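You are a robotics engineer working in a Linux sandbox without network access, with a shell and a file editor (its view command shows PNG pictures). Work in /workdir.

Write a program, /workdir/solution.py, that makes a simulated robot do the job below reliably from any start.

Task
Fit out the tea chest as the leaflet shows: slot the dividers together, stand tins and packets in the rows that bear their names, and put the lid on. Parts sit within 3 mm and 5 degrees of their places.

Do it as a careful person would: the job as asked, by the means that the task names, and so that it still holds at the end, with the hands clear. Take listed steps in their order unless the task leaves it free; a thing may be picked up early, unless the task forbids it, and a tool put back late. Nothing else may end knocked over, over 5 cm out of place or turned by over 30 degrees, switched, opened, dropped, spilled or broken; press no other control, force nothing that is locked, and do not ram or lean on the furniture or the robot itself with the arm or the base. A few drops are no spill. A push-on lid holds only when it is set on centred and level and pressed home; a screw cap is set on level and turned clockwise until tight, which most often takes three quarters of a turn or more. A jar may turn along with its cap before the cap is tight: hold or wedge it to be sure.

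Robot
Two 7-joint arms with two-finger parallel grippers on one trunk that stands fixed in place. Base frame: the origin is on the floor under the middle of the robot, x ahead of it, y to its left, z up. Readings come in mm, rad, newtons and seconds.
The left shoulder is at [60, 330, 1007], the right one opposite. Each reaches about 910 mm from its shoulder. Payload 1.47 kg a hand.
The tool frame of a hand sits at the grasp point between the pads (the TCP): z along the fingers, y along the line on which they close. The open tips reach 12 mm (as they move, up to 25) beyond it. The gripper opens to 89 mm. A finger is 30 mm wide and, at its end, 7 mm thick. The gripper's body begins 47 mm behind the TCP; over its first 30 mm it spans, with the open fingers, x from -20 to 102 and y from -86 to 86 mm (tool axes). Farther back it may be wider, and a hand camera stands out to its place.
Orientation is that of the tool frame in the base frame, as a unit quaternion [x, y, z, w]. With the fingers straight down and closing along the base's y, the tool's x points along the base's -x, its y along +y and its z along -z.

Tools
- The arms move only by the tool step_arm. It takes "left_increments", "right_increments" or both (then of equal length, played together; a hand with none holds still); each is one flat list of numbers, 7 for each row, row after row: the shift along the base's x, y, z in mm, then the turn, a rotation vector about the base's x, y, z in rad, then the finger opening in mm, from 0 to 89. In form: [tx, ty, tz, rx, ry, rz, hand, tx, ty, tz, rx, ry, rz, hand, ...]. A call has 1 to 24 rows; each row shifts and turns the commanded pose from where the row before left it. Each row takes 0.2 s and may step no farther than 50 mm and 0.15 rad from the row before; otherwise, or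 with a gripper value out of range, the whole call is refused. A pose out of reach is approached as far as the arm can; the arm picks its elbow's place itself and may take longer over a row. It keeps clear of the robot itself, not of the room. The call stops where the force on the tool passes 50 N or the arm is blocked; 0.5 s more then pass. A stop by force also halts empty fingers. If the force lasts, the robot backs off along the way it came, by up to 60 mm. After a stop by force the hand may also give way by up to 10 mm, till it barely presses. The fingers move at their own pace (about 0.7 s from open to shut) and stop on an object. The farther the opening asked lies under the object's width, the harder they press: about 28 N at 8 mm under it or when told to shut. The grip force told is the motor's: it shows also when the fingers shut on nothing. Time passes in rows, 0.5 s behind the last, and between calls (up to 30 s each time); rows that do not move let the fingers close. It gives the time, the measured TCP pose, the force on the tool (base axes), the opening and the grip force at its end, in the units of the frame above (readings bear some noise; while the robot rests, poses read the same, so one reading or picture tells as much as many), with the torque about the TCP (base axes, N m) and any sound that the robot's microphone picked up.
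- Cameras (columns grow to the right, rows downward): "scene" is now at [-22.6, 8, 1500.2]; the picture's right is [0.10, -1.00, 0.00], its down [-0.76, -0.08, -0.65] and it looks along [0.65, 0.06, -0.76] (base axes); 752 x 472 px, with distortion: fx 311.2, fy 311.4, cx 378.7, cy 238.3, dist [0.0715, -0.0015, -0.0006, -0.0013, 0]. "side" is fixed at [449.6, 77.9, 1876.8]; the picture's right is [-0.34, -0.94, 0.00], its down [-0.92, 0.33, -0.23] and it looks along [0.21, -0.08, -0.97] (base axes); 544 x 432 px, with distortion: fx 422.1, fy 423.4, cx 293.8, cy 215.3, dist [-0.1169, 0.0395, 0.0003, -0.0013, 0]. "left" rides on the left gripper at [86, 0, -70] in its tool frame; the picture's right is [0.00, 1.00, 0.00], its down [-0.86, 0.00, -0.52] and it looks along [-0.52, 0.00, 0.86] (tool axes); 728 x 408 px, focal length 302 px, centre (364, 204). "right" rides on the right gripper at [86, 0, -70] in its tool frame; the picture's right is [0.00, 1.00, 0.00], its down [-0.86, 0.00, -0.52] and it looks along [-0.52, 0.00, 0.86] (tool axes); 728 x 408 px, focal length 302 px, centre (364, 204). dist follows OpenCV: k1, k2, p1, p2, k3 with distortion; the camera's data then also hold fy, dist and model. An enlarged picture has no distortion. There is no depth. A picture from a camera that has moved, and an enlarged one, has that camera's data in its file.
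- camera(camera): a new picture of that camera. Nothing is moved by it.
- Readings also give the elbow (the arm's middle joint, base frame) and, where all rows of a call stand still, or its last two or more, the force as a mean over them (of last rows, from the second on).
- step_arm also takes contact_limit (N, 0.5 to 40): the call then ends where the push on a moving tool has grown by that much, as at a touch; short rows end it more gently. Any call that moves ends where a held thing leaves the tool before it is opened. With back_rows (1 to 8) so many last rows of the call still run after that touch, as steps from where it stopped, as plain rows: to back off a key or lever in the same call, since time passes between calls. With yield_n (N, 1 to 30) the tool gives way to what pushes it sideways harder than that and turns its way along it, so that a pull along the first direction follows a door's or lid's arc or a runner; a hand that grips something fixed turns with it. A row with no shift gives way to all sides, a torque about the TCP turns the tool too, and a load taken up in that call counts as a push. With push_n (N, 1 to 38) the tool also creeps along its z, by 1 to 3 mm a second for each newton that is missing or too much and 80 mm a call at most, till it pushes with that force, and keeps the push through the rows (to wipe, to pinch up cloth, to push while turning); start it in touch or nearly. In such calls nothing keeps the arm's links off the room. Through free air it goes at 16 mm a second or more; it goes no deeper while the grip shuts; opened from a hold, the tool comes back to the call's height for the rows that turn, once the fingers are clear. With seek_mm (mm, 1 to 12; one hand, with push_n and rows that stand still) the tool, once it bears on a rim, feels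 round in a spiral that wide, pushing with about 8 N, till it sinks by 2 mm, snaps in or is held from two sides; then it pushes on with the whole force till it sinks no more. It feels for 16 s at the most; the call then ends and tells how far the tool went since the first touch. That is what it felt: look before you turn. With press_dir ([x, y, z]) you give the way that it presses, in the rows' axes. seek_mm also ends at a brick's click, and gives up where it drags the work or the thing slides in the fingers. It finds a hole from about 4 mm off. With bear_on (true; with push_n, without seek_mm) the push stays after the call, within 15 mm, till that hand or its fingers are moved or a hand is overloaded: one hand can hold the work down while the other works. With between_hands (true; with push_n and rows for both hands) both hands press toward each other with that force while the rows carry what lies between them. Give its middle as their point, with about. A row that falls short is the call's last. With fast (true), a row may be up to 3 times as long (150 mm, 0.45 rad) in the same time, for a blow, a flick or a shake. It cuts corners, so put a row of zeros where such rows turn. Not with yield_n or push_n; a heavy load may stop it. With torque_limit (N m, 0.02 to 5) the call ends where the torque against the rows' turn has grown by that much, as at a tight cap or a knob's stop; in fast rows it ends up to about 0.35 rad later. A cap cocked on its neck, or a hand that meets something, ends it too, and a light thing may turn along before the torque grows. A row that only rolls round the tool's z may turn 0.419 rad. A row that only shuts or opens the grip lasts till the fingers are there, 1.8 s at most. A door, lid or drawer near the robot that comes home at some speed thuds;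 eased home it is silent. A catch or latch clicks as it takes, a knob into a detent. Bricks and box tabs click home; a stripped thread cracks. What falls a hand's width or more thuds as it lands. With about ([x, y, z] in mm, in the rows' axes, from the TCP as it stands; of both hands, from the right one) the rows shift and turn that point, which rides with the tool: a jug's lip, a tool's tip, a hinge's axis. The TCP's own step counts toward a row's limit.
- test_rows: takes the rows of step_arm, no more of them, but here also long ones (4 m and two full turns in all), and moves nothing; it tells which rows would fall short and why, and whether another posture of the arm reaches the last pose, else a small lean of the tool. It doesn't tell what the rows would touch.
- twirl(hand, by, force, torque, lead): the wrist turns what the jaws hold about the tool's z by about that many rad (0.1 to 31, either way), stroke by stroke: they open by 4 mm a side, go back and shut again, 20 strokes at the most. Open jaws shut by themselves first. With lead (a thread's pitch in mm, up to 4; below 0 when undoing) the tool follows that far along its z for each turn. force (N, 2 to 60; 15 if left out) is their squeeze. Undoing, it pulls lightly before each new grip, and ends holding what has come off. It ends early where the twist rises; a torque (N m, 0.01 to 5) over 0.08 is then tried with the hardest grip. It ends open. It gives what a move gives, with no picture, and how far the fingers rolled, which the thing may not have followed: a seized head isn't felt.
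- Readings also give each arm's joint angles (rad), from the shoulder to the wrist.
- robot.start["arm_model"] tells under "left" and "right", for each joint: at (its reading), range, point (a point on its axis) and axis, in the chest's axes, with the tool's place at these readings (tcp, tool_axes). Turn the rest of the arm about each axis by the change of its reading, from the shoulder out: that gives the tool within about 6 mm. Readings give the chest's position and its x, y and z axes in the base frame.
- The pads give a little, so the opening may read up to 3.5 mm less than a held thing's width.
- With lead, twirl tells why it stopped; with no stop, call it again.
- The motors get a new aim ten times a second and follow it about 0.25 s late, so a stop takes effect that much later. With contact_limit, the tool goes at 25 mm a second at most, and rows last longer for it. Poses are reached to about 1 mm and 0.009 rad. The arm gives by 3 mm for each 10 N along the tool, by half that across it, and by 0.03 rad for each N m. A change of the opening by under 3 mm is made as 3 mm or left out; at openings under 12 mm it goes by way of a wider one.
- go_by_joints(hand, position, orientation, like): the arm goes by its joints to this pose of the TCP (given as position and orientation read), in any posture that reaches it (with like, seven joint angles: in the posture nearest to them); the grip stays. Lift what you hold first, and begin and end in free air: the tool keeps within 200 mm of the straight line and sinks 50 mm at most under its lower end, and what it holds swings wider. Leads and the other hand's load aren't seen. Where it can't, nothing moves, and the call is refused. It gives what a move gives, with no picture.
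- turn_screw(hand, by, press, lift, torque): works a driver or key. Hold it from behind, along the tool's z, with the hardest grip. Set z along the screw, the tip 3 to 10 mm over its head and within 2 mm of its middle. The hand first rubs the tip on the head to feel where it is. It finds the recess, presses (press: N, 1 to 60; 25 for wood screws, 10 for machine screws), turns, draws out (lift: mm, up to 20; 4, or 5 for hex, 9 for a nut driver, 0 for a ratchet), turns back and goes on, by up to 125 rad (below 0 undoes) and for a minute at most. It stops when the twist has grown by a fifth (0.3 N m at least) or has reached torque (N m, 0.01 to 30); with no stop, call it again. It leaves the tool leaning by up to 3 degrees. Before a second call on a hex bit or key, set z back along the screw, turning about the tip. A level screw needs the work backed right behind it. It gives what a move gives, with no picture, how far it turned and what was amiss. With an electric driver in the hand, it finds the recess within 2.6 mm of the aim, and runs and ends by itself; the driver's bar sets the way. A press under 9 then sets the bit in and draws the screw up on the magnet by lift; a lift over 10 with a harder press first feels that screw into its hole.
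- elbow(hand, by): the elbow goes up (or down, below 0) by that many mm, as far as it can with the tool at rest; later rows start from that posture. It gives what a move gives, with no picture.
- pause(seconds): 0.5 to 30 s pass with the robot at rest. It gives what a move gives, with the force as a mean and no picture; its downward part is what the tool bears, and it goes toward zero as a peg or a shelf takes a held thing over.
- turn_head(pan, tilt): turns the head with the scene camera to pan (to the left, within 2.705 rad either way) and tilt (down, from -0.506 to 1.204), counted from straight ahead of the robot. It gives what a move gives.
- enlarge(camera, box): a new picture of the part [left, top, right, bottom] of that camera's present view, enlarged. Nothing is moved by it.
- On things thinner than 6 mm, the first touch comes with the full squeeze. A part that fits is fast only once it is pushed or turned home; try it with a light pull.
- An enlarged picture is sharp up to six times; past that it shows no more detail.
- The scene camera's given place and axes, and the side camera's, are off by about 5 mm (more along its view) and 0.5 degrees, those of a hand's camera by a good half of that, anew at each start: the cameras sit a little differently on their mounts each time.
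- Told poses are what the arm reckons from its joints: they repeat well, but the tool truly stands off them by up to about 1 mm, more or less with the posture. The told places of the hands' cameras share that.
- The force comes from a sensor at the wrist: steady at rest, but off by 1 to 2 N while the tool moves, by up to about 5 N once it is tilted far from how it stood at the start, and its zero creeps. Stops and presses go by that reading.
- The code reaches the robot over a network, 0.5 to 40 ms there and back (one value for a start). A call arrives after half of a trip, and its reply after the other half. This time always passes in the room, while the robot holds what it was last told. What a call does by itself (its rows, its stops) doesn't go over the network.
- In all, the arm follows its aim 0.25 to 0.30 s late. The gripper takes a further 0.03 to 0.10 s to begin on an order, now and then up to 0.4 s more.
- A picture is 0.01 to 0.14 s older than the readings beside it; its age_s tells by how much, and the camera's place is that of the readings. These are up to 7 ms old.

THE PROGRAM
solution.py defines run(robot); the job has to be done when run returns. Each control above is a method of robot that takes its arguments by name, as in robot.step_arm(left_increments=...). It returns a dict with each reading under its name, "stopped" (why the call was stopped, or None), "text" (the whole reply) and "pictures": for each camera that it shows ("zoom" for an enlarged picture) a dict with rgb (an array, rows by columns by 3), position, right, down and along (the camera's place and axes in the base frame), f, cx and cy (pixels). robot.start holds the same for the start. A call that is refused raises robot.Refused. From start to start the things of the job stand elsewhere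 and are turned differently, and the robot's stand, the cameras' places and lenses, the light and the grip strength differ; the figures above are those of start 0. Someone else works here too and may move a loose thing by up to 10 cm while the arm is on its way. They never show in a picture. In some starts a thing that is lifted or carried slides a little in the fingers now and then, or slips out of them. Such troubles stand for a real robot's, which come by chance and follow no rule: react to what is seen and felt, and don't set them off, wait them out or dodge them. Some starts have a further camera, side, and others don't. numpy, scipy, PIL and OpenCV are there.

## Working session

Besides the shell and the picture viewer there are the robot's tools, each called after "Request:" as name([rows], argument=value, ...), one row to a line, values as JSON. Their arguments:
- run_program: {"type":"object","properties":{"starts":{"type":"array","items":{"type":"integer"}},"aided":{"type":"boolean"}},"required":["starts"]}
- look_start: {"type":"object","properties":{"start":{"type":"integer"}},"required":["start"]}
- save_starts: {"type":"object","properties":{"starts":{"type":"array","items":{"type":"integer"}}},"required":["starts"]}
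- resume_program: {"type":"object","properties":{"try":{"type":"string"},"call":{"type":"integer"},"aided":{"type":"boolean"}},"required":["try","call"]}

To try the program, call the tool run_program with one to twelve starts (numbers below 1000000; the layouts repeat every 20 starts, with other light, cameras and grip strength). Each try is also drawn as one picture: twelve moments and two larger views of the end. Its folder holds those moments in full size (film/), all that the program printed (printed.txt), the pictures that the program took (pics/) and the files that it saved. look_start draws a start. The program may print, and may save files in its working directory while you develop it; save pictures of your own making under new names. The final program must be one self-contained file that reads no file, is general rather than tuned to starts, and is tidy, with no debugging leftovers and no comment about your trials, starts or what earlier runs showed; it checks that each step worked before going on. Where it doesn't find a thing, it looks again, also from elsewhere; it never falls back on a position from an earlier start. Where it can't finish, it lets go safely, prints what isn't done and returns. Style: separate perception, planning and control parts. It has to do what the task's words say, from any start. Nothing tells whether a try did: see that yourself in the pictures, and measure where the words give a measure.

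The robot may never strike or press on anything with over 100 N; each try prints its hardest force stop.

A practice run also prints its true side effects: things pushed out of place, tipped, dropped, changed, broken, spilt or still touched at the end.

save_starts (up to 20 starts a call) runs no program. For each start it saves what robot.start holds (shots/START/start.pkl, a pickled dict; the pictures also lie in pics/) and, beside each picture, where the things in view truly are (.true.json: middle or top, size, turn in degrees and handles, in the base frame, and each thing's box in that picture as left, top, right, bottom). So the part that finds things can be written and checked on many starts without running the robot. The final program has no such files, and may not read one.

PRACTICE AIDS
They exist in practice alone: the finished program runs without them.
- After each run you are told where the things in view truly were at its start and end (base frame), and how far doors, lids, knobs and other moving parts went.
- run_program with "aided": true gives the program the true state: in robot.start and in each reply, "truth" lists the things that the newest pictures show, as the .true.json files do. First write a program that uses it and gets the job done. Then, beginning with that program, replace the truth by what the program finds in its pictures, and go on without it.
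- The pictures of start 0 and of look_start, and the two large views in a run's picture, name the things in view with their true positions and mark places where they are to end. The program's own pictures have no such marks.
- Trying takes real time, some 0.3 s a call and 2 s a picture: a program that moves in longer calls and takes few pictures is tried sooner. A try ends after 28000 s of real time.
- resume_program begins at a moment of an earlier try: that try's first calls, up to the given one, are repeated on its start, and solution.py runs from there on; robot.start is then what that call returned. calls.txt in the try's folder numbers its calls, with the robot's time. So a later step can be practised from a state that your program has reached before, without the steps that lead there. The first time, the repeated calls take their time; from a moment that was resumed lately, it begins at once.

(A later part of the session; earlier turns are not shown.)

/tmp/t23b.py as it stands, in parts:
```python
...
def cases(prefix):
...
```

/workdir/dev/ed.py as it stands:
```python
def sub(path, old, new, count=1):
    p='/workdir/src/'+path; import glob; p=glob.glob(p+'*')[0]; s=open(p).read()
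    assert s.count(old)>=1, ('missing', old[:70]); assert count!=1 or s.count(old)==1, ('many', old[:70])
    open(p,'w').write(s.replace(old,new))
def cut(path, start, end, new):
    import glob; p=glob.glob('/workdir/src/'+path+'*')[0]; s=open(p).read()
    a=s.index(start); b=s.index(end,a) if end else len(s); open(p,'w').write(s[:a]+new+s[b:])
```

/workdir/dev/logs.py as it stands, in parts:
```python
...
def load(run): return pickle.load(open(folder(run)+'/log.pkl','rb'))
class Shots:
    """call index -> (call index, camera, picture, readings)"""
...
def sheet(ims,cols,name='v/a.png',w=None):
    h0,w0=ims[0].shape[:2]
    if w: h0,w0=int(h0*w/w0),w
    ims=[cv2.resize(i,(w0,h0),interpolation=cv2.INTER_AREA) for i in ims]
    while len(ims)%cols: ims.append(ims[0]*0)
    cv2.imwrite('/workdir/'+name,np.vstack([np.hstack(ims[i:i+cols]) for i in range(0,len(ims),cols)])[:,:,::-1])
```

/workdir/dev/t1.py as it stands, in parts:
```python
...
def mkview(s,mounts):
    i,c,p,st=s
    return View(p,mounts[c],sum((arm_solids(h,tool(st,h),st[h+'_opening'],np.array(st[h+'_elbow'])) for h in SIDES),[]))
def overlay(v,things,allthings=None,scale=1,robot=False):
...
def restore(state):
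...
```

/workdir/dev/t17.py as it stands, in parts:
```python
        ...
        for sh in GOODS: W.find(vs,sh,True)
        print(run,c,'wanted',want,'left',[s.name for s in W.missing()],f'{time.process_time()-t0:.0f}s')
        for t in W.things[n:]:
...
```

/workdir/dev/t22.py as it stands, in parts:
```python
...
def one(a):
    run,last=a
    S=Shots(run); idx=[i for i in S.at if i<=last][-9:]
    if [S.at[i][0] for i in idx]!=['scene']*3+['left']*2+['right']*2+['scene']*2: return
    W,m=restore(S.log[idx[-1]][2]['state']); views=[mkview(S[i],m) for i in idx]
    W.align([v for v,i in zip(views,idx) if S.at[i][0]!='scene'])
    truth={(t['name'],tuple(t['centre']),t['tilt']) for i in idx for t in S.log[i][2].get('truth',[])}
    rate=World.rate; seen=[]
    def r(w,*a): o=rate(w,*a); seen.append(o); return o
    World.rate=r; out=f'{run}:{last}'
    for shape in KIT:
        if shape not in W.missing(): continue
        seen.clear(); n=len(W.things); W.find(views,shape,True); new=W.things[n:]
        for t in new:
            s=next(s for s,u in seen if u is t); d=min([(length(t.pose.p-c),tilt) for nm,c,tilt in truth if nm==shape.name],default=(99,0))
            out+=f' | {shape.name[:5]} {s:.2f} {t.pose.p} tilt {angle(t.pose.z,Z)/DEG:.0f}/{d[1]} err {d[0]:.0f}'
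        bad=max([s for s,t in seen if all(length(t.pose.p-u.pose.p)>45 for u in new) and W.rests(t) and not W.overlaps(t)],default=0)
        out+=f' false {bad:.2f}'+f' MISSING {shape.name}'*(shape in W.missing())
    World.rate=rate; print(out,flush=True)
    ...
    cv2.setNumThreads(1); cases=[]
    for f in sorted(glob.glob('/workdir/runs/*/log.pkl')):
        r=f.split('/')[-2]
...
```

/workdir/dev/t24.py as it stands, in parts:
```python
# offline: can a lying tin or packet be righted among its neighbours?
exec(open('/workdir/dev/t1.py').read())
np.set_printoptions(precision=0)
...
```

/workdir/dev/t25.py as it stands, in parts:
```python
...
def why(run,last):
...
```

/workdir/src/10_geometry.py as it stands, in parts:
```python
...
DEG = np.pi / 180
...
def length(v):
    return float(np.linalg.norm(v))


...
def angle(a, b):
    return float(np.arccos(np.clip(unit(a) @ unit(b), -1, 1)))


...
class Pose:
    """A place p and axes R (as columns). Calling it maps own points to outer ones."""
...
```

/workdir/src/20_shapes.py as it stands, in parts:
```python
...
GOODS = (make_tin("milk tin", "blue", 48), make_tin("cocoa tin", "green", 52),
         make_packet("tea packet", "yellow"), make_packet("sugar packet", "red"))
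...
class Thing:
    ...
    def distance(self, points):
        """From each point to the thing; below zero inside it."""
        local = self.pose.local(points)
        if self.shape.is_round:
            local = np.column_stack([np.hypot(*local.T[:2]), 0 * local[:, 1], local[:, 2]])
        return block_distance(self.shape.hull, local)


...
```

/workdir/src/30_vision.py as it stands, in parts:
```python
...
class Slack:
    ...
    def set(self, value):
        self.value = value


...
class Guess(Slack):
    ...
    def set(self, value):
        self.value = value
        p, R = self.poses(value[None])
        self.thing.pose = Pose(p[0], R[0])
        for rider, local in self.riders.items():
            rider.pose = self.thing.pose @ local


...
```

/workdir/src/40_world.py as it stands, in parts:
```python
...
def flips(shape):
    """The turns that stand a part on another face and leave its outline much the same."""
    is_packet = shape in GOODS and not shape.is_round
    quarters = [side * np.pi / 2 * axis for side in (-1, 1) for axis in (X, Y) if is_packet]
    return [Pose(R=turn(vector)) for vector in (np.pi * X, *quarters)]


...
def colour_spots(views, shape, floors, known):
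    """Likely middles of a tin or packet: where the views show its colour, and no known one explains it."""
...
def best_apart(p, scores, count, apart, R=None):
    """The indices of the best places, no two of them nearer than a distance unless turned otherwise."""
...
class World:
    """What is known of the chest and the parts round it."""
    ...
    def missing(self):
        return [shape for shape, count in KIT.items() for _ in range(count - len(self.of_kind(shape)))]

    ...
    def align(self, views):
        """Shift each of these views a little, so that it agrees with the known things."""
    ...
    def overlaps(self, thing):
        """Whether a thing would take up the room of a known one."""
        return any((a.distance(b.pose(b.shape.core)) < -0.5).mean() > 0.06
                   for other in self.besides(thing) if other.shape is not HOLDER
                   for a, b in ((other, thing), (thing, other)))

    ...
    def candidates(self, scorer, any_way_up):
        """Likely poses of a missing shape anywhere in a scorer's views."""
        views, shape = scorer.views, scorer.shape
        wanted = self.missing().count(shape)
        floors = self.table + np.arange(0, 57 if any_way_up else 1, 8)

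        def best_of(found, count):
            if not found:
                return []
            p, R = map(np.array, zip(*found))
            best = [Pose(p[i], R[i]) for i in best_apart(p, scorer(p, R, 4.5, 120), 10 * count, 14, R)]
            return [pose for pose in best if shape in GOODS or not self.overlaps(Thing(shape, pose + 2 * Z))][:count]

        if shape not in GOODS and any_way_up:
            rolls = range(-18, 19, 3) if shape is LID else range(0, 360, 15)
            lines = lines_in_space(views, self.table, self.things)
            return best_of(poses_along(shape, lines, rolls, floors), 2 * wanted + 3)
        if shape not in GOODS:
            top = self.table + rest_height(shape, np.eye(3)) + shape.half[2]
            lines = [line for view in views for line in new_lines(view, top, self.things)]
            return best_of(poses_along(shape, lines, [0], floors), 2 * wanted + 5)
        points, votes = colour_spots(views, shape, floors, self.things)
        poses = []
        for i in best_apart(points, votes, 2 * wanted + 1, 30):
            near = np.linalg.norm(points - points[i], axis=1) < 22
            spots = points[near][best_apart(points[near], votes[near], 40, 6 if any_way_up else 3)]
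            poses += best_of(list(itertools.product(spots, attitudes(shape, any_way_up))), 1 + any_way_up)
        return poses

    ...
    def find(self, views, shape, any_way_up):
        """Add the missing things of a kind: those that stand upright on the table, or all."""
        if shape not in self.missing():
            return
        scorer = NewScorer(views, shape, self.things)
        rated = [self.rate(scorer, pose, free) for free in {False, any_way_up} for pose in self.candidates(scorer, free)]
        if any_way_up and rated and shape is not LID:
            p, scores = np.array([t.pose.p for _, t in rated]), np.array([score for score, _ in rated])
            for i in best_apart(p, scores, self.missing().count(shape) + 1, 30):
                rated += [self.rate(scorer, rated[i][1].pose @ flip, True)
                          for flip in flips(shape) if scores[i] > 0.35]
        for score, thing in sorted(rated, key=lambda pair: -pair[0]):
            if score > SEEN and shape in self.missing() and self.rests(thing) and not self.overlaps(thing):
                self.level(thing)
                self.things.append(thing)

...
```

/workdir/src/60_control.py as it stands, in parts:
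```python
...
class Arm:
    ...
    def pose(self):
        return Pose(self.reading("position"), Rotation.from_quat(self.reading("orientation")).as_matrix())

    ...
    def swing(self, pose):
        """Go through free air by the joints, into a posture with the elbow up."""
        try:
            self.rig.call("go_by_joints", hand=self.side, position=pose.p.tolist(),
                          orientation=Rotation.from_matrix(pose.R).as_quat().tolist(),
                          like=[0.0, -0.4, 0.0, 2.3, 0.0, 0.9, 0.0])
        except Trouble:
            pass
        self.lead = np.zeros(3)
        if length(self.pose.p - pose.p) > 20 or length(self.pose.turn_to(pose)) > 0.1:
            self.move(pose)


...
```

```bash
cd /workdir; python3 - <<'E'
import sys; sys.path.insert(0,'dev')
from ed import *
sub('40','''        """Whether a thing would take up the room of a known one."""
        return any((a.distance(b.pose(b.shape.core)) < -0.5).mean() > 0.06''','''        """Whether a thing would take up the room of a known one."""
        depth = 3.5 if thing.shape in GOODS else 0.5
        return any((a.distance(b.pose(b.shape.core)) < -depth).mean() > 0.06''')
E
cat > /tmp/a.py <<'E'
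exec(open('/workdir/dev/t25.py').read().split("if __name__=='__main__':\n    for a in")[0])
W,views,seen=why('027_start135',533)
print([ (t.shape.name,t.pose.p) for t in W.things if t.shape in GOODS])
sh=GOODS[0]
pts,votes=colour_spots(views,sh,W.table+np.arange(0,57,8),W.things)
for i in best_apart(pts,votes,6,30): print(pts[i],votes[i])
sheet([overlay(v,[t for t in W.things if t.shape in GOODS]) for v in views],3)
E
python3 /tmp/a.py; cat dev/logs.py | head -50
```

```text
[(518, 'right'), (520, 'scene'), (521, 'scene'), (523, 'left'), (525, 'left'), (528, 'right'), (530, 'right'), (532, 'scene'), (533, 'scene')]
chest [668.3  39.8 728. ] r [ 0.  -0.  -0.2] 0.7145301137651716
milk tin [('milk tin', (685.0, -314.0, 751.0), 90, -89.0), ('milk tin', (735.0, 140.0, 760.0), 0, -90.0), ('milk tin', (599.0, -52.0, 759.0), 90, -3.0)]
  0.33 [606.2 -64.9 773. ] z [ 0.   1.  -0.1] rests True [(np.float64(-0.9), 'chest'), (np.float64(3.4), 'long divider'), (np.float64(12.5), 'short divider')] []
  0.29 [594.2 -69.1 755.3] z [-0.   0.9 -0.3] rests True [(np.float64(-4.0), 'chest'), (np.float64(11.1), 'short divider'), (np.float64(14.0), 'long divider')] [('chest', np.float64(0.012))]
  0.22 [603.1 -57.4 760. ] z [-0.9  0.1  0.3] rests True [(np.float64(-3.9), 'chest'), (np.float64(1.2), 'long divider'), (np.float64(3.2), 'short divider')] [('chest', np.float64(0.001))]
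  0.22 [590.3 -35.2 764.7] z [ 0.9  0.  -0.4] rests True [(np.float64(-3.9), 'chest'), (np.float64(-2.6), 'short divider'), (np.float64(14.3), 'long divider')] [('chest', np.float64(0.104)), ('chest', np.float64(0.012)), ('short divider', np.float64(0.152))]
[('milk tin', array([734.9, 140. , 760.2])), ('cocoa tin', array([ 599.6, -236.4,  753.9])), ('cocoa tin', array([ 685.1, -388.3,  753.9])), ('tea packet', array([ 599.3, -312. ,  752.9])), ('tea packet', array([ 769.5, -311.7,  752.9])), ('sugar packet', array([ 599.5, -388.1,  752.9])), ('sugar packet', array([ 769.6, -387.7,  752.9])), ('sugar packet', array([ 680.4, -237.8,  752.9])), ('tea packet', array([ 685. , -188. ,  752.9])), ('milk tin', array([ 682.7, -312.4,  749.9])), ('cocoa tin', array([ 777.2, -239.5,  753.9]))]
[590.6 -57.  767.9] 0.5188630625259045
[584.7 -19.5 751.9] 0.482905965584975
[610.5 -61.1 791.9] 0.439534887324932
[612.  -34.9 767.9] 0.3473429964936298
[582.5 -38.2 791.9] 0.33333333638998175
[610.7 -32.8 807.9] 0.2599033842916074
import pickle,cv2,numpy as np,glob
def folder(run): return sorted(glob.glob(f'/workdir/runs/{run}*'),key=len)[0]
def load(run): return pickle.load(open(folder(run)+'/log.pkl','rb'))
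class Shots:
    """call index -> (call index, camera, picture, readings)"""
    def __init__(s,run):
        s.log=load(run); s.at={}; st={}
        files=sorted((f for f in glob.glob(folder(run)+'/pics/*.png') if '/000_' not in f),key=lambda f:int(f.split('/')[-1].split('_')[0]))
        files=files[max(0,len(files)-sum(l[0] in('camera','enlarge') for l in s.log)):]
        for i,(n,kw,r) in enumerate(s.log):
            if isinstance(r,str): continue
            st.update({k:v for k,v in r.items() if k!='pictures'})
            if n in('camera','enlarge'):
                p=r['pictures']; k=len(s.at); s.at[i]=(kw['camera'],p.get('zoom') or p[kw['camera']],dict(st),files[k] if k<len(files) else None)
    def __getitem__(s,i):
        c,p,st,f=s.at[i]; return i,c,dict(p,rgb=cv2.imread(f)[:,:,::-1].copy()),st
def sheet(ims,cols,name='v/a.png',w=None):
    h0,w0=ims[0].shape[:2]
    if w: h0,w0=int(h0*w/w0),w
    ims=[cv2.resize(i,(w0,h0),interpolation=cv2.INTER_AREA) for i in ims]
    while len(ims)%cols: ims.append(ims[0]*0)
    cv2.imwrite('/workdir/'+name,np.vstack([np.hstack(ims[i:i+cols]) for i in range(0,len(ims),cols)])[:,:,::-1])
```

View /workdir/v/a.png

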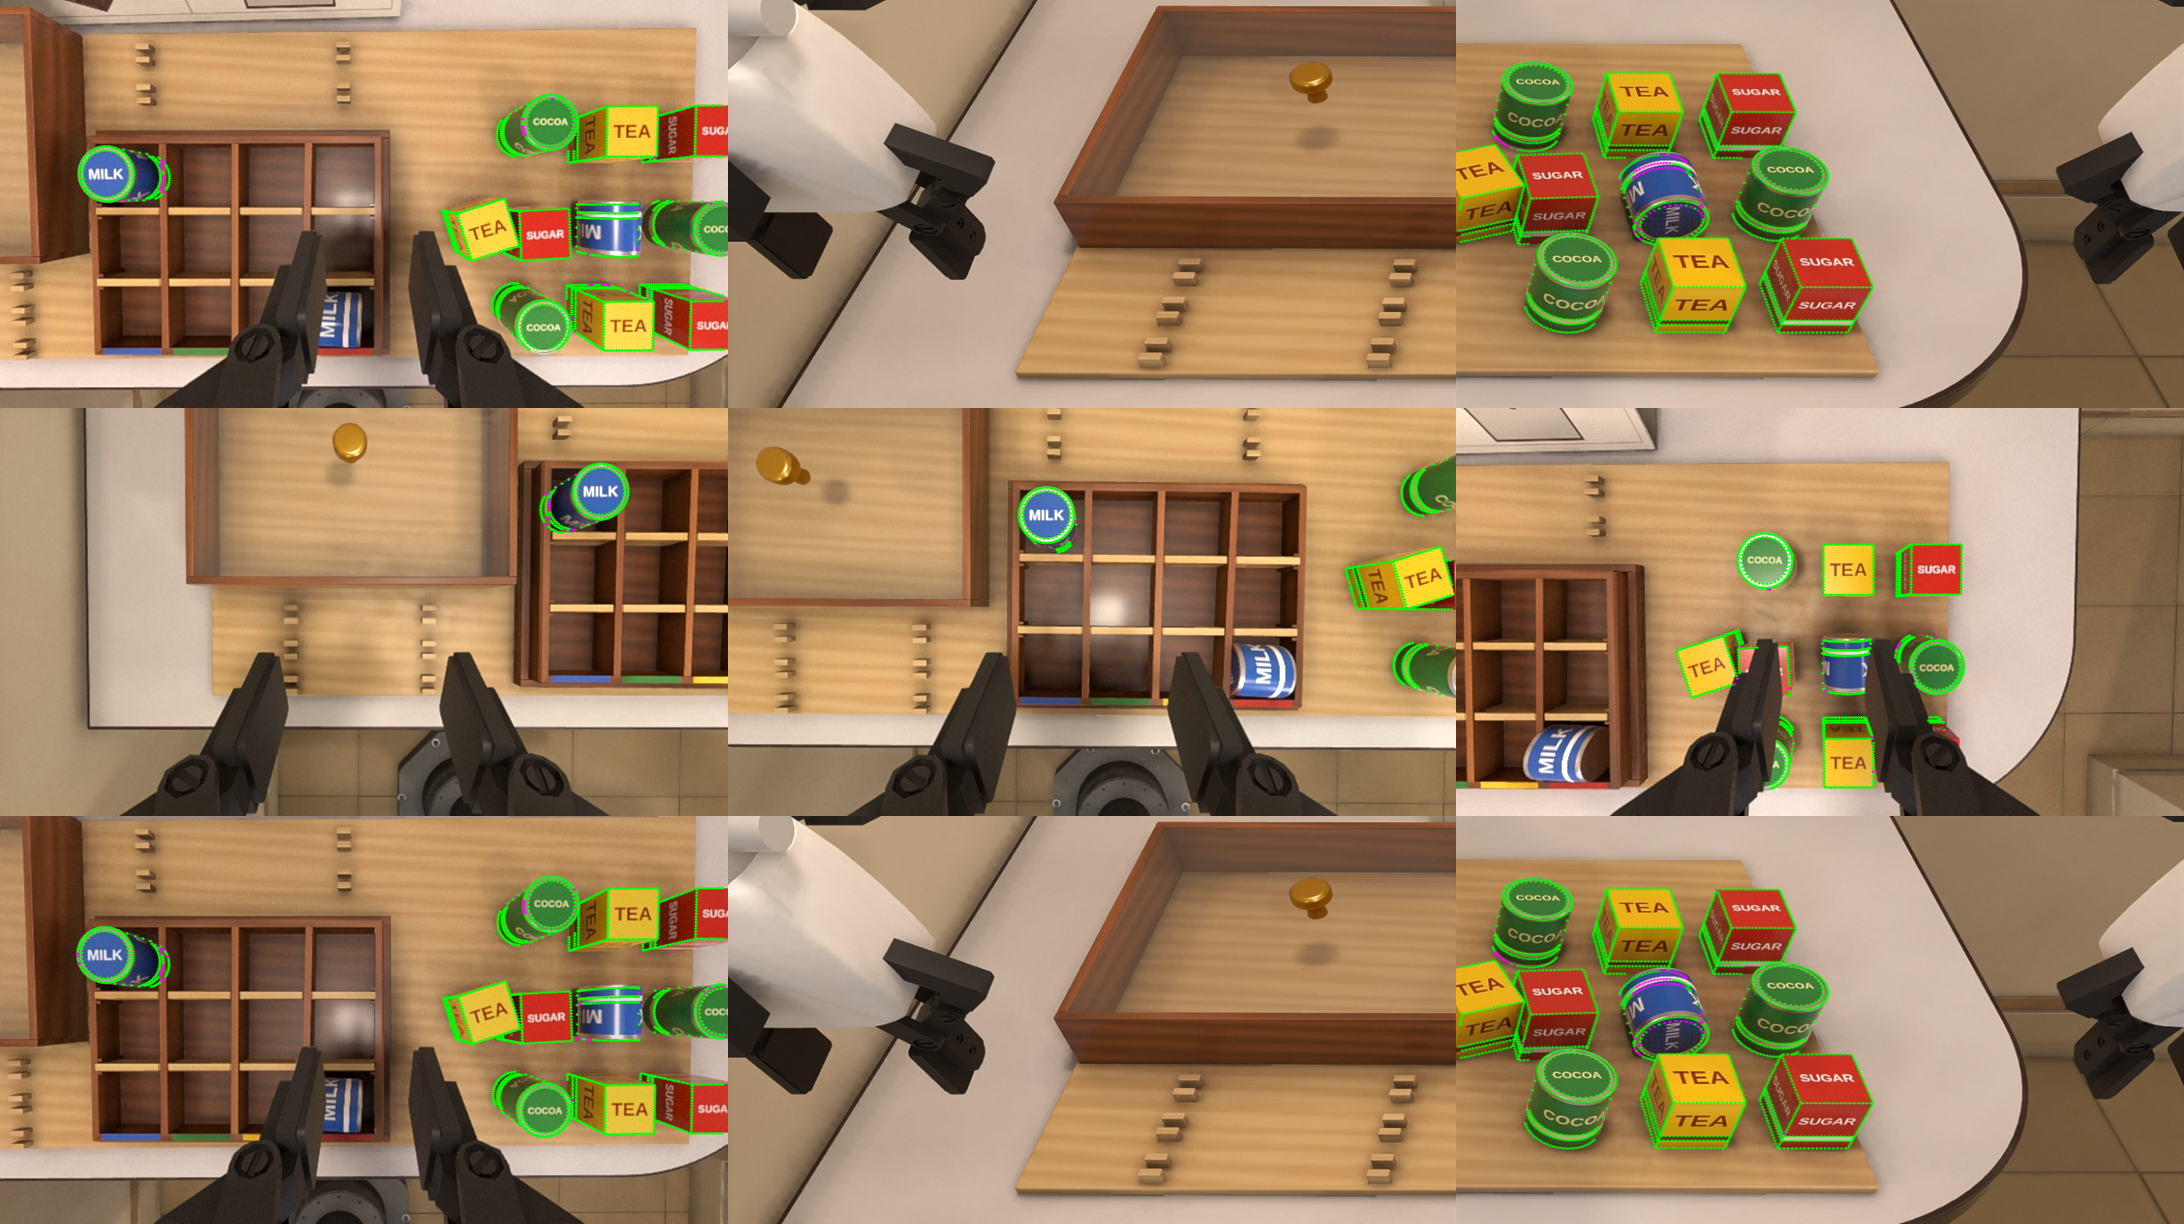

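```bash
cd /workdir; sed -n 150,355p src/30_vision.py
```

```text
        return np.array([cv2.distanceTransform(np.uint8(~(edges & (g < 1.1))), cv2.DIST_L2, 3) for g in gap])

    def lines(self):
        """The picture's straight edges, as pairs of pixels."""
        lines = cv2.createLineSegmentDetector().detect(cv2.cvtColor(self.rgb, cv2.COLOR_RGB2GRAY))[0]
        return np.zeros((0, 2, 2)) if lines is None else lines.reshape(-1, 2, 2) + 0.5

    def look_up(self, depth, seen, shown):
        """The row and column of points in the camera's frame, and which of them nothing hides."""
        pixels = self.pixels(seen)
        shown = shown & self.inside(pixels) & (seen[..., 2] > 20)
        u, v = (np.where(shown, pixels[..., k], 0).astype(int) for k in (0, 1))
        return v, u, shown & (depth[v, u] > seen[..., 2] - 3)

    def edge_match(self, depth, seen, along, shown, tolerance):
        """How many such points lie on edges that run along these ways, and how many show."""
        v, u, shown = self.look_up(depth, seen, shown)
        du, dv = (along[..., k] * seen[..., 2] - seen[..., k] * along[..., 2] for k in (0, 1))
        bins = np.rint(np.arctan2(dv, du) * (ORIENTATIONS / np.pi)).astype(int) % ORIENTATIONS
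        reach = np.maximum(tolerance * self.f / np.maximum(seen[..., 2], 20), 1.5) + 0.7
        match = np.clip(1.3 * (1 - self.distances[bins, v, u] / reach), 0, 1)
        return np.array([(match * shown).sum(-1), shown.sum(-1)])

    def depth_map(self, solids, step=4):
        """The depth at which each pixel meets the robot or one of these solids."""
        grid = np.stack(np.meshgrid(*(np.arange(step / 2, n + step, step) for n in self.size)), -1)
        depth = ray_entry(self.pose.p, self.rays(grid.reshape(-1, 2)), solids + self.robot_solids)
        return depth.reshape(grid.shape[:2]).repeat(step, 0).repeat(step, 1)

    def blank_edges(self, depth, thing):
        """Mark the pixels along a thing's visible edges as hidden in a depth map."""
        shape, pose = thing.shape, thing.pose
        shown = self.look_up(depth, self.pose.local(pose(shape.points)), facing(shape, pose.local(self.pose.p)))[2]
        ends = self.project(pose(shape.points[shown, None] + shape.along[shown, None] * [[-3], [3]]))
        cv2.polylines(depth, np.int32(ends), False, 0, 2)

    def edge_offsets(self, pixels, normals, window):
        """How far along each normal the nearest strong edge lies, and its strength."""
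        steps = np.arange(-np.ceil(window.max()) - 1, np.ceil(window.max()) + 1.01, 0.5)
        across = pixels[:, None] + steps[:, None] * normals[:, None]
        tangents = normals[:, None, ::-1] * (-1, 1)
        profile = sum(self.sample(self.image, across + k * tangents) for k in (-1.5, 0, 1.5)) / 3
        slope = np.linalg.norm(profile[:, 2:] - profile[:, :-2], axis=2)
        before, here, after, steps = slope[:, :-2], slope[:, 1:-1], slope[:, 2:], steps[2:-2]
        peak = (here > before) & (here >= after) & (abs(steps) <= window[:, None])
        merit = peak * here * np.exp(-0.5 * (steps / (0.6 * window[:, None])) ** 2)
        best = np.arange(len(pixels)), merit.argmax(1)
        bend = np.minimum(before[best] - 2 * here[best] + after[best], -1e-6)
        offsets = steps[best[1]] + 0.25 * (before[best] - after[best]) / bend
        return np.where(peak[best], offsets, 0), peak[best] * here[best]


def facing(shape, eyes, count=None):
    """Which edge points show from eyes given in the shape's frame, and not just at a graze."""
    points = shape.points[:count]
    first, second = (eyes @ n.T - (points * n).sum(1) for n in (shape.normal[:count], shape.other[:count]))
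    graze = GRAZE * np.linalg.norm(eyes, axis=-1, keepdims=True)
    return np.where(shape.smooth[:count], first * second < 0, np.maximum(first, second) > graze)


def agreement(view, depth, shape, p, R, tolerance, count=300):
    """For poses p, R: how well the edges, and the colour, match; and how many points show."""
    camera = view.pose
    R, p = np.float32(camera.R.T @ R), np.float32(camera.local(p))
    eyes = -np.einsum("ni,nij->nj", p, R)

    def turned(vectors):
        return np.float32(vectors) @ R.transpose(0, 2, 1)

    sums = np.zeros((4, len(p)))
    sums[:2] = view.edge_match(depth, turned(shape.points[:count]) + p[:, None],
                               turned(shape.along[:count]), facing(shape, eyes, count), tolerance)
    if shape.colour:
        front = eyes @ shape.skin_normal.T > (shape.skin * shape.skin_normal).sum(1) + 30
        v, u, shown = view.look_up(depth, turned(shape.skin) + p[:, None], front)
        coloured = view.mask(shape.colour)[v, u] & shown
        sums[2:] = coloured.sum(1), (coloured | shown & ~view.glare[v, u]).sum(1)
    return sums


class Scorer:
    """Rates poses of a shape against some views, with other things in the way."""

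    doubt = 6                   # so many edge points are taken to have missed

    def __init__(self, views, shape, others):
        self.views, self.shape = views, shape
        self.depths = [view.depth_map([thing.solid for thing in others]) for view in views]

    def sums(self, p, R, tolerance, count=300):
        return np.concatenate([
            sum(agreement(view, depth, self.shape, p[i:i + 1000], R[i:i + 1000], tolerance, count)
                for view, depth in zip(self.views, self.depths))
            for i in range(0, len(p), 1000)], 1)

    def __call__(self, p, R, tolerance, count=300):
        edges, shown, colour, skin = self.sums(p, R, tolerance, count)
        score = edges / (shown + 0.1 * min(count, len(self.shape.points)))
        return (score + colour / (skin + 4)) / 2 if self.shape.colour else score

    def of(self, pose):
        """The share of a pose's visible edges that the pictures bear out, if its colour shows."""
        edges, shown, colour, skin = self.sums(pose.p[None], pose.R[None], 1.0, 900)[:, 0]
        return float(edges / (shown + self.doubt) * min(1, 4 * (colour + 3) / (skin + 12)))


class NewScorer(Scorer):
    """For a thing that is not known yet: the edges of known things don't count, and it takes more."""

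    doubt = 20

    def __init__(self, views, shape, others):
        super().__init__(views, shape, others)
        for (view, depth), other in itertools.product(zip(views, self.depths), others):
            if other.shape not in GOODS:
                view.blank_edges(depth, other)


def search(scorer, guess, starts=None, draws=1200, keep=12):
    """Set a guess to the best pose within about twice its spread, from coarse to fine."""
    random = np.random.default_rng(1)
    reach = max(guess.sigma[:3].max(), guess.sigma[3:].max() * guess.thing.shape.radius * 0.6)
    best, share = np.zeros((1, 6)) if starts is None else starts, 1.0
    while True:
        tolerance = max(1.0, 0.6 * share * reach)
        values = best[random.integers(len(best), size=draws)]
        values = np.concatenate([best, values + share * guess.sigma * random.normal(size=(draws, 6))])
        score = scorer(*guess.poses(values), min(tolerance, 5.0))
        score -= 0.004 * ((values / guess.sigma) ** 2).sum(1)
        best = values[np.argsort(-score)[:keep]]
        if share * reach < 0.5:
            break
        share, draws = share * 0.55, max(300, draws // 2)
    guess.set(best[0])


def slide_along(scorer, guess):
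    """Move a long thing lengthwise to where it fits best. Tells whether that is elsewhere."""
    values = np.tile(guess.value, (81, 1))
    slides = np.linspace(-20, 20, 81)
    values[:, :3] += np.outer(slides, guess.thing.pose.x @ guess.axes)
    best = np.argmax(scorer(*guess.poses(values), 1.0, 900) - 0.012 * (abs(slides) > 1))
    if abs(slides[best]) > 1:
        guess.set(values[best])
    return abs(slides[best]) > 1


def edge_residuals(view, thing, others, window):
    """Edge points of a thing, their slopes (pixels per mm), offsets (pixels) and weights."""
    shape, pose, camera = thing.shape, thing.pose, view.pose
    points = pose(shape.points)
    seen = camera.local(points)
    use = facing(shape, pose.local(camera.p)) & view.inside(view.pixels(seen)) & (seen[:, 2] > 20)
    solids = [t.solid for t in others if t is not thing or not shape.convex] + view.robot_solids
    use[use] = ray_entry(camera.p, points[use] - camera.p, solids, shrink=0.3) > 1
    if not use.any():
        return None
    points, seen, along = points[use], seen[use], shape.along[use] @ pose.R.T @ camera.R
    across = np.cross(seen, along)
    across /= np.maximum(np.linalg.norm(across[:, :2], axis=1, keepdims=True), 1e-9)
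    scale = view.f / seen[:, 2]
    offsets, strength = view.edge_offsets(view.pixels(seen), across[:, :2],
                                          np.clip(window * scale, 1.6, 12))
    noise = np.hypot(0.25, 0.15 * scale)
    weights = np.clip(strength / 10 - 0.2, 0, 1) / (3 * noise) ** 2
    return points, across @ camera.R.T * scale[:, None], offsets, weights, noise + window * scale / 8


def fit(views, guesses, things, mounts=(), windows=(1.5, 1.2, 0.9, 0.7, 0.6)):
    """Refine the guesses, the views' slack and these camera mounts on the pictures' edges."""
    unknowns = [*guesses, *mounts, *(view.slack for view in views)]
    columns = {id(u): slice(6 * i, 6 * i + 6) for i, u in enumerate(unknowns)}
    sigma = np.concatenate([u.sigma for u in unknowns])
    fitted = [(guess, thing) for guess in guesses for thing in (guess.thing, *guess.riders)
              if thing is guess.thing or thing.seated]

    def motion(slopes, points, centre, axes):
        return np.hstack([slopes @ axes, np.cross(points - centre, slopes) @ axes])

    for window in windows:
        rows = []
        for view, (guess, thing) in itertools.product(views, fitted):
            found = edge_residuals(view, thing, things, window)
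            if found is None:
                continue
            points, slopes = found[:2]
            jacobian = np.zeros((len(points), len(sigma)))
            pivot = guess.about + guess.axes @ guess.value[:3]
            jacobian[:, columns[id(guess)]] = motion(slopes, points, pivot, guess.axes)
            for unknown in (view.slack, view.mount):
                if id(unknown) in columns:
                    jacobian[:, columns[id(unknown)]] = -motion(slopes, points, view.pose.p, view.pose.R)
            rows.append((jacobian * sigma, *found[2:]))
        if not rows:
            return
        jacobian, offsets, weights, usual = map(np.concatenate, zip(*rows))
        so_far = np.concatenate([u.value for u in unknowns]) / sigma
        step = np.zeros(len(sigma))
        for _ in range(4):
            robust = weights / (1 + ((offsets - jacobian @ step) / usual) ** 2)
            weighted = jacobian.T * robust
            step = np.linalg.solve(weighted @ jacobian + np.eye(len(sigma)), weighted @ offsets - so_far)
        for unknown in unknowns:
            unknown.set(unknown.value + (step * sigma)[columns[id(unknown)]])
```

```bash
cd /workdir; cat > dev/t26.py <<'E'
# benchmark of the thorough goods search
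exec(open('/workdir/dev/t1.py').read())
np.set_printoptions(precision=0)
def one(a):
    run,last=a
    S=Shots(run); all_=[i for i in S.at if i<=last]; cams=[S.at[i][0] for i in all_]
    if cams[-6:]!=['left']*2+['right']*2+['scene']*2: return
    if cams[-9:-6]==['scene']*3: idx=all_[-9:]
    elif cams[-15:-12]==['scene']*3: idx=all_[-15:-12]+all_[-6:]
    else: return
    W,m=restore(S.log[idx[-1]][2]['state'])
    if not set(W.missing())&set(GOODS): return
    views=[mkview(S[i],m) for i in idx]
    W.align([v for v,i in zip(views,idx) if S.at[i][0]!='scene'])
    truth={(t['name'],tuple(t['centre']),t['tilt']) for i in idx for t in S.log[i][2].get('truth',[])}
    rate=World.rate; seen=[]
    def r(w,*a): o=rate(w,*a); seen.append(o); return o
    World.rate=r; out=f'{run}:{last}'; t0=time.process_time()
    for shape in GOODS:
        if shape not in W.missing(): continue
        seen.clear(); n=len(W.things); W.find(views,shape,True); new=W.things[n:]
        for t in new:
            s=next(s for s,u in seen if u is t); d=min([(length(t.pose.p-c),tilt) for nm,c,tilt in truth if nm==shape.name],default=(99,0))
            a=angle(t.pose.z,Z)/DEG
            out+=f' | {shape.name[:5]} {s:.2f} {t.pose.p} tilt {a:.0f}/{d[1]} err {d[0]:.0f}'+' BAD'*bool(d[0]>4 or abs(a-d[1])>12)
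        out+=f' MISSING {shape.name}'*(shape in W.missing())
    World.rate=rate; print(out,f'{time.process_time()-t0:.0f}s',flush=True)
if __name__=='__main__':
    import multiprocessing as mp
    cv2.setNumThreads(1); cases=[]
    for f in sorted(glob.glob('/workdir/runs/*/log.pkl')):
        r=f.split('/')[-2]
        if sys.argv[1]<=r[:3]<=sys.argv[2]:
            log=load(r); prev=None
            for i in range(15,len(log)-1):
                if [l[0] for l in log[i-3:i+1]]==['camera','go_by_joints','enlarge','enlarge'] and 'state' in log[i][2] and 15<len(log[i][2]['state']['things']):
                    names=sorted(t[0] for t in log[i][2]['state']['things'])
                    if sum('tin' in n or 'packet' in n for n in names)<12 and (names!=prev or i-pi>16): cases.append((r,i))
                    prev,pi=names,i
    print(len(cases),flush=True)
    mp.Pool(2).map(one,cases,1)
E
time timeout 560 python3 dev/t26.py 027 027 > /tmp/b0.txt; cat /tmp/b0.txt
```

```text
75
027_start135:283 | milk  0.73 [676. -60. 759.] tilt 92/90 err 1 19s
027_start135:330 | milk  0.69 [ 763. -160.  751.] tilt 91/90 err 1 14s
027_start135:307 | milk  0.71 [ 643. -145.  751.] tilt 92/90 err 1 | tea p 0.76 [ 685. -188.  753.] tilt 0/0 err 1 54s
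027_start135:370 | milk  0.64 [ 743. -204.  751.] tilt 92/90 err 1 | cocoa 0.79 [ 777. -240.  754.] tilt 0/0 err 1 32s
027_start135:437 MISSING milk tin 14s
027_start135:497 | milk  0.67 [605. -53. 760.] tilt 91/90 err 1 17s
027_start135:473 | milk  0.72 [598.  14. 769.] tilt 46/46 err 1 18s
027_start135:521 | milk  0.72 [600. -51. 759.] tilt 91/90 err 1 18s
027_start135:682 | milk  0.75 [596. -50. 760.] tilt 91/90 err 1 17s
027_start135:670 | milk  0.74 [596. -50. 760.] tilt 91/90 err 1 | sugar 0.76 [ 730. -314.  753.] tilt 0/0 err 1 48s
027_start135:730 | milk  0.74 [588. -51. 760.] tilt 91/90 err 2 15s
027_start135:718 | milk  0.73 [589. -51. 759.] tilt 91/90 err 2 | milk  0.69 [ 660. -313.  753.] tilt 90/90 err 2 | sugar 0.82 [ 715. -319.  753.] tilt 0/0 err 0 53s
027_start135:779 | milk  0.71 [582. -52. 760.] tilt 91/90 err 1 17s
027_start135:767 | milk  0.72 [582. -52. 760.] tilt 91/90 err 1 | milk  0.62 [ 646. -315.  752.] tilt 90/90 err 1 | sugar 0.79 [ 700. -324.  753.] tilt 0/0 err 1 56s
027_start135:814 | milk  0.73 [582. -52. 759.] tilt 91/90 err 1 16s
027_start135:802 | milk  0.76 [582. -52. 759.] tilt 91/90 err 1 | sugar 0.82 [ 701. -327.  753.] tilt 0/0 err 1 47s
027_start135:857 | milk  0.73 [575. -53. 760.] tilt 91/90 err 2 18s
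027_start136:563 | milk  0.75 [670. -59. 748.] tilt 91/90 err 13 BAD 18s
027_start135:845 | milk  0.73 [575. -53. 759.] tilt 91/90 err 2 | milk  0.69 [ 633. -312.  752.] tilt 90/90 err 2 | sugar 0.81 [ 682. -330.  753.] tilt 0/0 err 1 60s
027_start136:587 | milk  0.78 [670. -60. 748.] tilt 91/90 err 12 BAD 20s
027_start136:618 | milk  0.67 [669. -60. 747.] tilt 95/90 err 13 BAD 18s
027_start136:642 | milk  0.64 [670. -59. 748.] tilt 92/90 err 13 BAD 16s
027_start136:664 | milk  0.75 [670. -59. 748.] tilt 91/90 err 12 BAD 18s
027_start136:693 | milk  0.76 [670. -59. 748.] tilt 91/90 err 12 BAD 18s
027_start136:720 | milk  0.77 [670. -60. 748.] tilt 91/90 err 13 BAD 19s
027_start136:748 | milk  0.74 [670. -59. 748.] tilt 92/90 err 13 BAD 18s
027_start136:777 | milk  0.70 [671. -59. 748.] tilt 92/90 err 11 BAD 17s
027_start137:288 | milk  0.73 [672. -56. 760.] tilt 92/90 err 1 19s
027_start137:327 | milk  0.77 [ 768. -143.  752.] tilt 0/0 err 2 19s
027_start137:352 | milk  0.71 [735.   8. 761.] tilt 90/90 err 4 17s
027_start137:376 | milk  0.79 [ 681. -314.  752.] tilt 0/0 err 2 16s
027_start137:402 | milk  0.68 [ 689. -308.  751.] tilt 93/90 err 3 17s
027_start137:426 MISSING milk tin 17s
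027_start137:471 | milk  0.82 [ 627. -163.  752.] tilt 0/0 err 2 | milk  0.70 [ 735. -273.  752.] tilt 92/90 err 3 31s
027_start138:300 | milk  0.70 [740. -51. 760.] tilt 92/90 err 2 17s
027_start137:496 | milk  0.78 [ 634. -150.  752.] tilt 0/0 err 2 | tea p 0.80 [ 687. -160.  753.] tilt 0/0 err 1 52s
027_start138:363 | milk  0.69 [737. -51. 759.] tilt 92/90 err 1 18s
027_start138:351 | milk  0.72 [737. -51. 759.] tilt 92/90 err 1 | cocoa 0.85 [ 761. -165.  754.] tilt 0/0 err 0 33s
real	9m20.021s
user	0m2.042s
sys	0m0.182s
```

```bash
cd /workdir; sed -i 's/best_apart(points\[near\], votes\[near\], 40, 6 if any_way_up else 3)/best_apart(points[near], votes[near], 80 if any_way_up else 40, 6 if any_way_up else 3)/' src/40_world.py; cat > /tmp/a.py <<'E'
exec(open('/workdir/dev/t25.py').read().split("if __name__=='__main__':\n    for a in")[0])
r,c=sys.argv[1].split(':')
W,views,seen=why(r,int(c))
sh=GOODS[0]
pts,votes=colour_spots(views,sh,W.table+np.arange(0,57,8),W.things)
for i in best_apart(pts,votes,6,30): print(pts[i],votes[i])
sheet([overlay(v,[t for t in W.things if t.shape in GOODS]) for v in views],3,sys.argv[2],w=500)
E
python3 /tmp/a.py 027_start135:437 v/a.png & python3 /tmp/a.py 027_start137:426 v/b.png > /tmp/o2; wait; cat /tmp/o2;  python3 /tmp/a.py 027_start135:533 v/c.png
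```

```text
[(423, 'scene'), (424, 'scene'), (425, 'scene'), (427, 'left'), (429, 'left'), (432, 'right'), (434, 'right'), (436, 'scene'), (437, 'scene')]
chest [670.5  39.9 728. ] r [ 0.  -0.   0.1] 0.7346109982382757
milk tin [('milk tin', (737.0, 140.0, 760.0), 0, -89.0), ('milk tin', (685.0, -314.0, 751.0), 90, -89.0), ('milk tin', (599.0, 7.0, 760.0), 90, -90.0)]
  0.44 [603.9   8.4 751.9] z [-1. -0.  0.] rests True [(np.float64(-4.0), 'chest'), (np.float64(4.5), 'short divider'), (np.float64(6.8), 'long divider')] [('chest', np.float64(0.005))]
  0.36 [597.7   7.4 770.7] z [-1.   0.   0.2] rests True [(np.float64(-4.0), 'chest'), (np.float64(6.4), 'short divider'), (np.float64(7.0), 'short divider')] [('chest', np.float64(0.003))]
  0.32 [589.2   5.9 755.7] z [ 1.   0.1 -0.2] rests True [(np.float64(-7.0), 'chest'), (np.float64(3.6), 'short divider'), (np.float64(4.3), 'short divider')] [('chest', np.float64(0.146)), ('chest', np.float64(0.023))]
  0.29 [584.2   6.8 798.2] z [ 1.  -0.  -0.3] rests False [(np.float64(14.5), 'chest'), (np.float64(17.3), 'short divider'), (np.float64(17.6), 'short divider')] []
[590.9  -2.5 775.9] 0.7118506794390471
[575.1   1.8 807.9] 0.5716471488659198
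[582.2  13.5 751.9] 0.4690485199292501
[593.8  33.5 783.9] 0.4037454594736514
[612.4   0.7 751.9] 0.39972150867635553
[548.9  16.6 807.9] 0.3281629314789405
[(412, 'scene'), (413, 'scene'), (414, 'scene'), (416, 'left'), (418, 'left'), (421, 'right'), (423, 'right'), (425, 'scene'), (426, 'scene')]
chest [669.1  38.6 728.1] r [-0.  -0.  -0.3] 0.7690057414776561
milk tin [('milk tin', (738.0, 9.0, 760.0), 90, -86.0), ('milk tin', (596.0, -156.0, 752.0), 90, 120.0), ('milk tin', (738.0, -272.0, 752.0), 90, 130.0)]
  0.42 [ 736.5 -269.7  755.2] z [-0.6 -0.8 -0.2] rests True [(np.float64(-4.9), 'cocoa tin'), (np.float64(2.1), 'tea packet'), (np.float64(9.3), 'sugar packet')] [('cocoa tin', np.float64(0.052))]
  0.35 [ 736.2 -271.5  754.1] z [0.7 0.7 0.1] rests True [(np.float64(-1.9), 'cocoa tin'), (np.float64(1.6), 'tea packet'), (np.float64(8.8), 'sugar packet')] []
  0.24 [ 732.8 -275.8  750.8] z [0.5 0.5 0.7] rests True [(np.float64(-3.5), 'cocoa tin'), (np.float64(1.0), 'tea packet'), (np.float64(9.3), 'sugar packet')] []
  0.23 [ 737.6 -261.3  768.1] z [-0.6 -0.8 -0.2] rests True [(np.float64(-11.9), 'cocoa tin'), (np.float64(4.4), 'sugar packet'), (np.float64(5.6), 'tea packet')] [('cocoa tin', np.float64(0.062)), ('cocoa tin', np.float64(0.073))]
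[ 722.2 -267.2  776. ] 0.45714227959167125
[ 739.7 -276.4  752. ] 0.4299660893373711
[ 706.5 -257.6  800. ] 0.25833737018496494
[ 677.5 -250.9  808. ] 0.19945090593293657
[ 739.9 -273.2  800. ] 0.15503068043048993
[ 710.6 -288.5  752. ] 0.13903019906476488
[(518, 'right'), (520, 'scene'), (521, 'scene'), (523, 'left'), (525, 'left'), (528, 'right'), (530, 'right'), (532, 'scene'), (533, 'scene')]
chest [668.3  39.8 728. ] r [ 0.  -0.  -0.2] 0.7145301137651716
milk tin [('milk tin', (685.0, -314.0, 751.0), 90, -89.0), ('milk tin', (735.0, 140.0, 760.0), 0, -90.0), ('milk tin', (599.0, -52.0, 759.0), 90, -3.0)]
  0.71 [599.3 -51.1 759.5] z [ 0.  1. -0.] rests True [(np.float64(-2.5), 'short divider'), (np.float64(-0.5), 'chest'), (np.float64(8.7), 'long divider')] [('short divider', np.float64(0.055))]
  0.71 [599.2 -51.1 759.5] z [ 0.  1. -0.] rests True [(np.float64(-2.6), 'short divider'), (np.float64(-0.4), 'chest'), (np.float64(8.8), 'long divider')] [('short divider', np.float64(0.066))]
  0.51 [599.6 -42.4 759.4] z [-0.1 -1.   0. ] rests True [(np.float64(-3.0), 'short divider'), (np.float64(0.0), 'chest'), (np.float64(7.9), 'long divider')] [('short divider', np.float64(0.167)), ('short divider', np.float64(0.241))]
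  0.33 [606.2 -64.9 773. ] z [ 0.   1.  -0.1] rests True [(np.float64(-0.9), 'chest'), (np.float64(3.4), 'long divider'), (np.float64(12.5), 'short divider')] []
[590.6 -57.  767.9] 0.5188630625259045
[584.7 -19.5 751.9] 0.482905965584975
[610.5 -61.1 791.9] 0.439534887324932
[612.  -34.9 767.9] 0.3473429964936298
[582.5 -38.2 791.9] 0.33333333638998175
[610.7 -32.8 807.9] 0.2599033842916074
```

```bash
cd /workdir; python3 - <<'E'
import sys; sys.path.insert(0,'dev')
from ed import *
sub('40','''                rated += [self.rate(scorer, rated[i][1].pose @ flip, True)
                          for flip in flips(shape) if scores[i] > 0.35]''','''                rated += [self.rate(scorer, rated[i][1].pose @ flip, True)
                          for flip in (Pose(), *flips(shape)) if scores[i] > 0.3]''')
E
python3 /tmp/a.py 027_start135:437 v/a.png & python3 /tmp/a.py 027_start137:426 v/b.png > /tmp/o2; wait; cat /tmp/o2
```

```text
[(423, 'scene'), (424, 'scene'), (425, 'scene'), (427, 'left'), (429, 'left'), (432, 'right'), (434, 'right'), (436, 'scene'), (437, 'scene')]
chest [670.5  39.9 728. ] r [ 0.  -0.   0.1] 0.7346109982382757
milk tin [('milk tin', (685.0, -314.0, 751.0), 90, -89.0), ('milk tin', (599.0, 7.0, 760.0), 90, -90.0), ('milk tin', (737.0, 140.0, 760.0), 0, -89.0)]
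  0.63 [596.7   7.5 760.4] z [-1.  0.  0.] rests True [(np.float64(-1.9), 'chest'), (np.float64(6.1), 'short divider'), (np.float64(7.1), 'short divider')] [('chest', np.float64(0.005))]
  0.44 [603.9   8.4 751.9] z [-1. -0.  0.] rests True [(np.float64(-4.0), 'chest'), (np.float64(4.5), 'short divider'), (np.float64(6.8), 'long divider')] [('chest', np.float64(0.005))]
  0.36 [597.7   7.4 770.7] z [-1.   0.   0.2] rests True [(np.float64(-4.0), 'chest'), (np.float64(6.4), 'short divider'), (np.float64(7.0), 'short divider')] [('chest', np.float64(0.003))]
  0.33 [589.2   5.9 755.7] z [ 1.   0.1 -0.2] rests True [(np.float64(-7.0), 'chest'), (np.float64(3.7), 'short divider'), (np.float64(4.3), 'short divider')] [('chest', np.float64(0.146)), ('chest', np.float64(0.023))]
[590.9  -2.5 775.9] 0.7118506794390471
[575.1   1.8 807.9] 0.5716471488659198
[582.2  13.5 751.9] 0.4690485199292501
[593.8  33.5 783.9] 0.4037454594736514
[612.4   0.7 751.9] 0.39972150867635553
[548.9  16.6 807.9] 0.3281629314789405
[(412, 'scene'), (413, 'scene'), (414, 'scene'), (416, 'left'), (418, 'left'), (421, 'right'), (423, 'right'), (425, 'scene'), (426, 'scene')]
chest [669.1  38.6 728.1] r [-0.  -0.  -0.3] 0.7690057414776561
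milk tin [('milk tin', (596.0, -156.0, 752.0), 90, 120.0), ('milk tin', (738.0, 9.0, 760.0), 90, -86.0), ('milk tin', (738.0, -272.0, 752.0), 90, 130.0)]
  0.68 [ 735.3 -273.2  752.1] z [-0.7 -0.7 -0. ] rests True [(np.float64(1.8), 'cocoa tin'), (np.float64(3.7), 'tea packet'), (np.float64(9.4), 'sugar packet')] []
  0.42 [ 736.5 -269.7  755.2] z [-0.6 -0.8 -0.2] rests True [(np.float64(-4.9), 'cocoa tin'), (np.float64(2.1), 'tea packet'), (np.float64(9.3), 'sugar packet')] [('cocoa tin', np.float64(0.052))]
  0.35 [ 736.2 -271.5  754.1] z [0.7 0.7 0.1] rests True [(np.float64(-1.9), 'cocoa tin'), (np.float64(1.6), 'tea packet'), (np.float64(8.8), 'sugar packet')] []
  0.24 [ 732.8 -275.8  750.8] z [0.5 0.5 0.7] rests True [(np.float64(-3.5), 'cocoa tin'), (np.float64(1.0), 'tea packet'), (np.float64(9.3), 'sugar packet')] []
[ 722.2 -267.2  776. ] 0.45714227959167125
[ 739.7 -276.4  752. ] 0.4299660893373711
[ 706.5 -257.6  800. ] 0.25833737018496494
[ 677.5 -250.9  808. ] 0.19945090593293657
[ 739.9 -273.2  800. ] 0.15503068043048993
[ 710.6 -288.5  752. ] 0.13903019906476488
```

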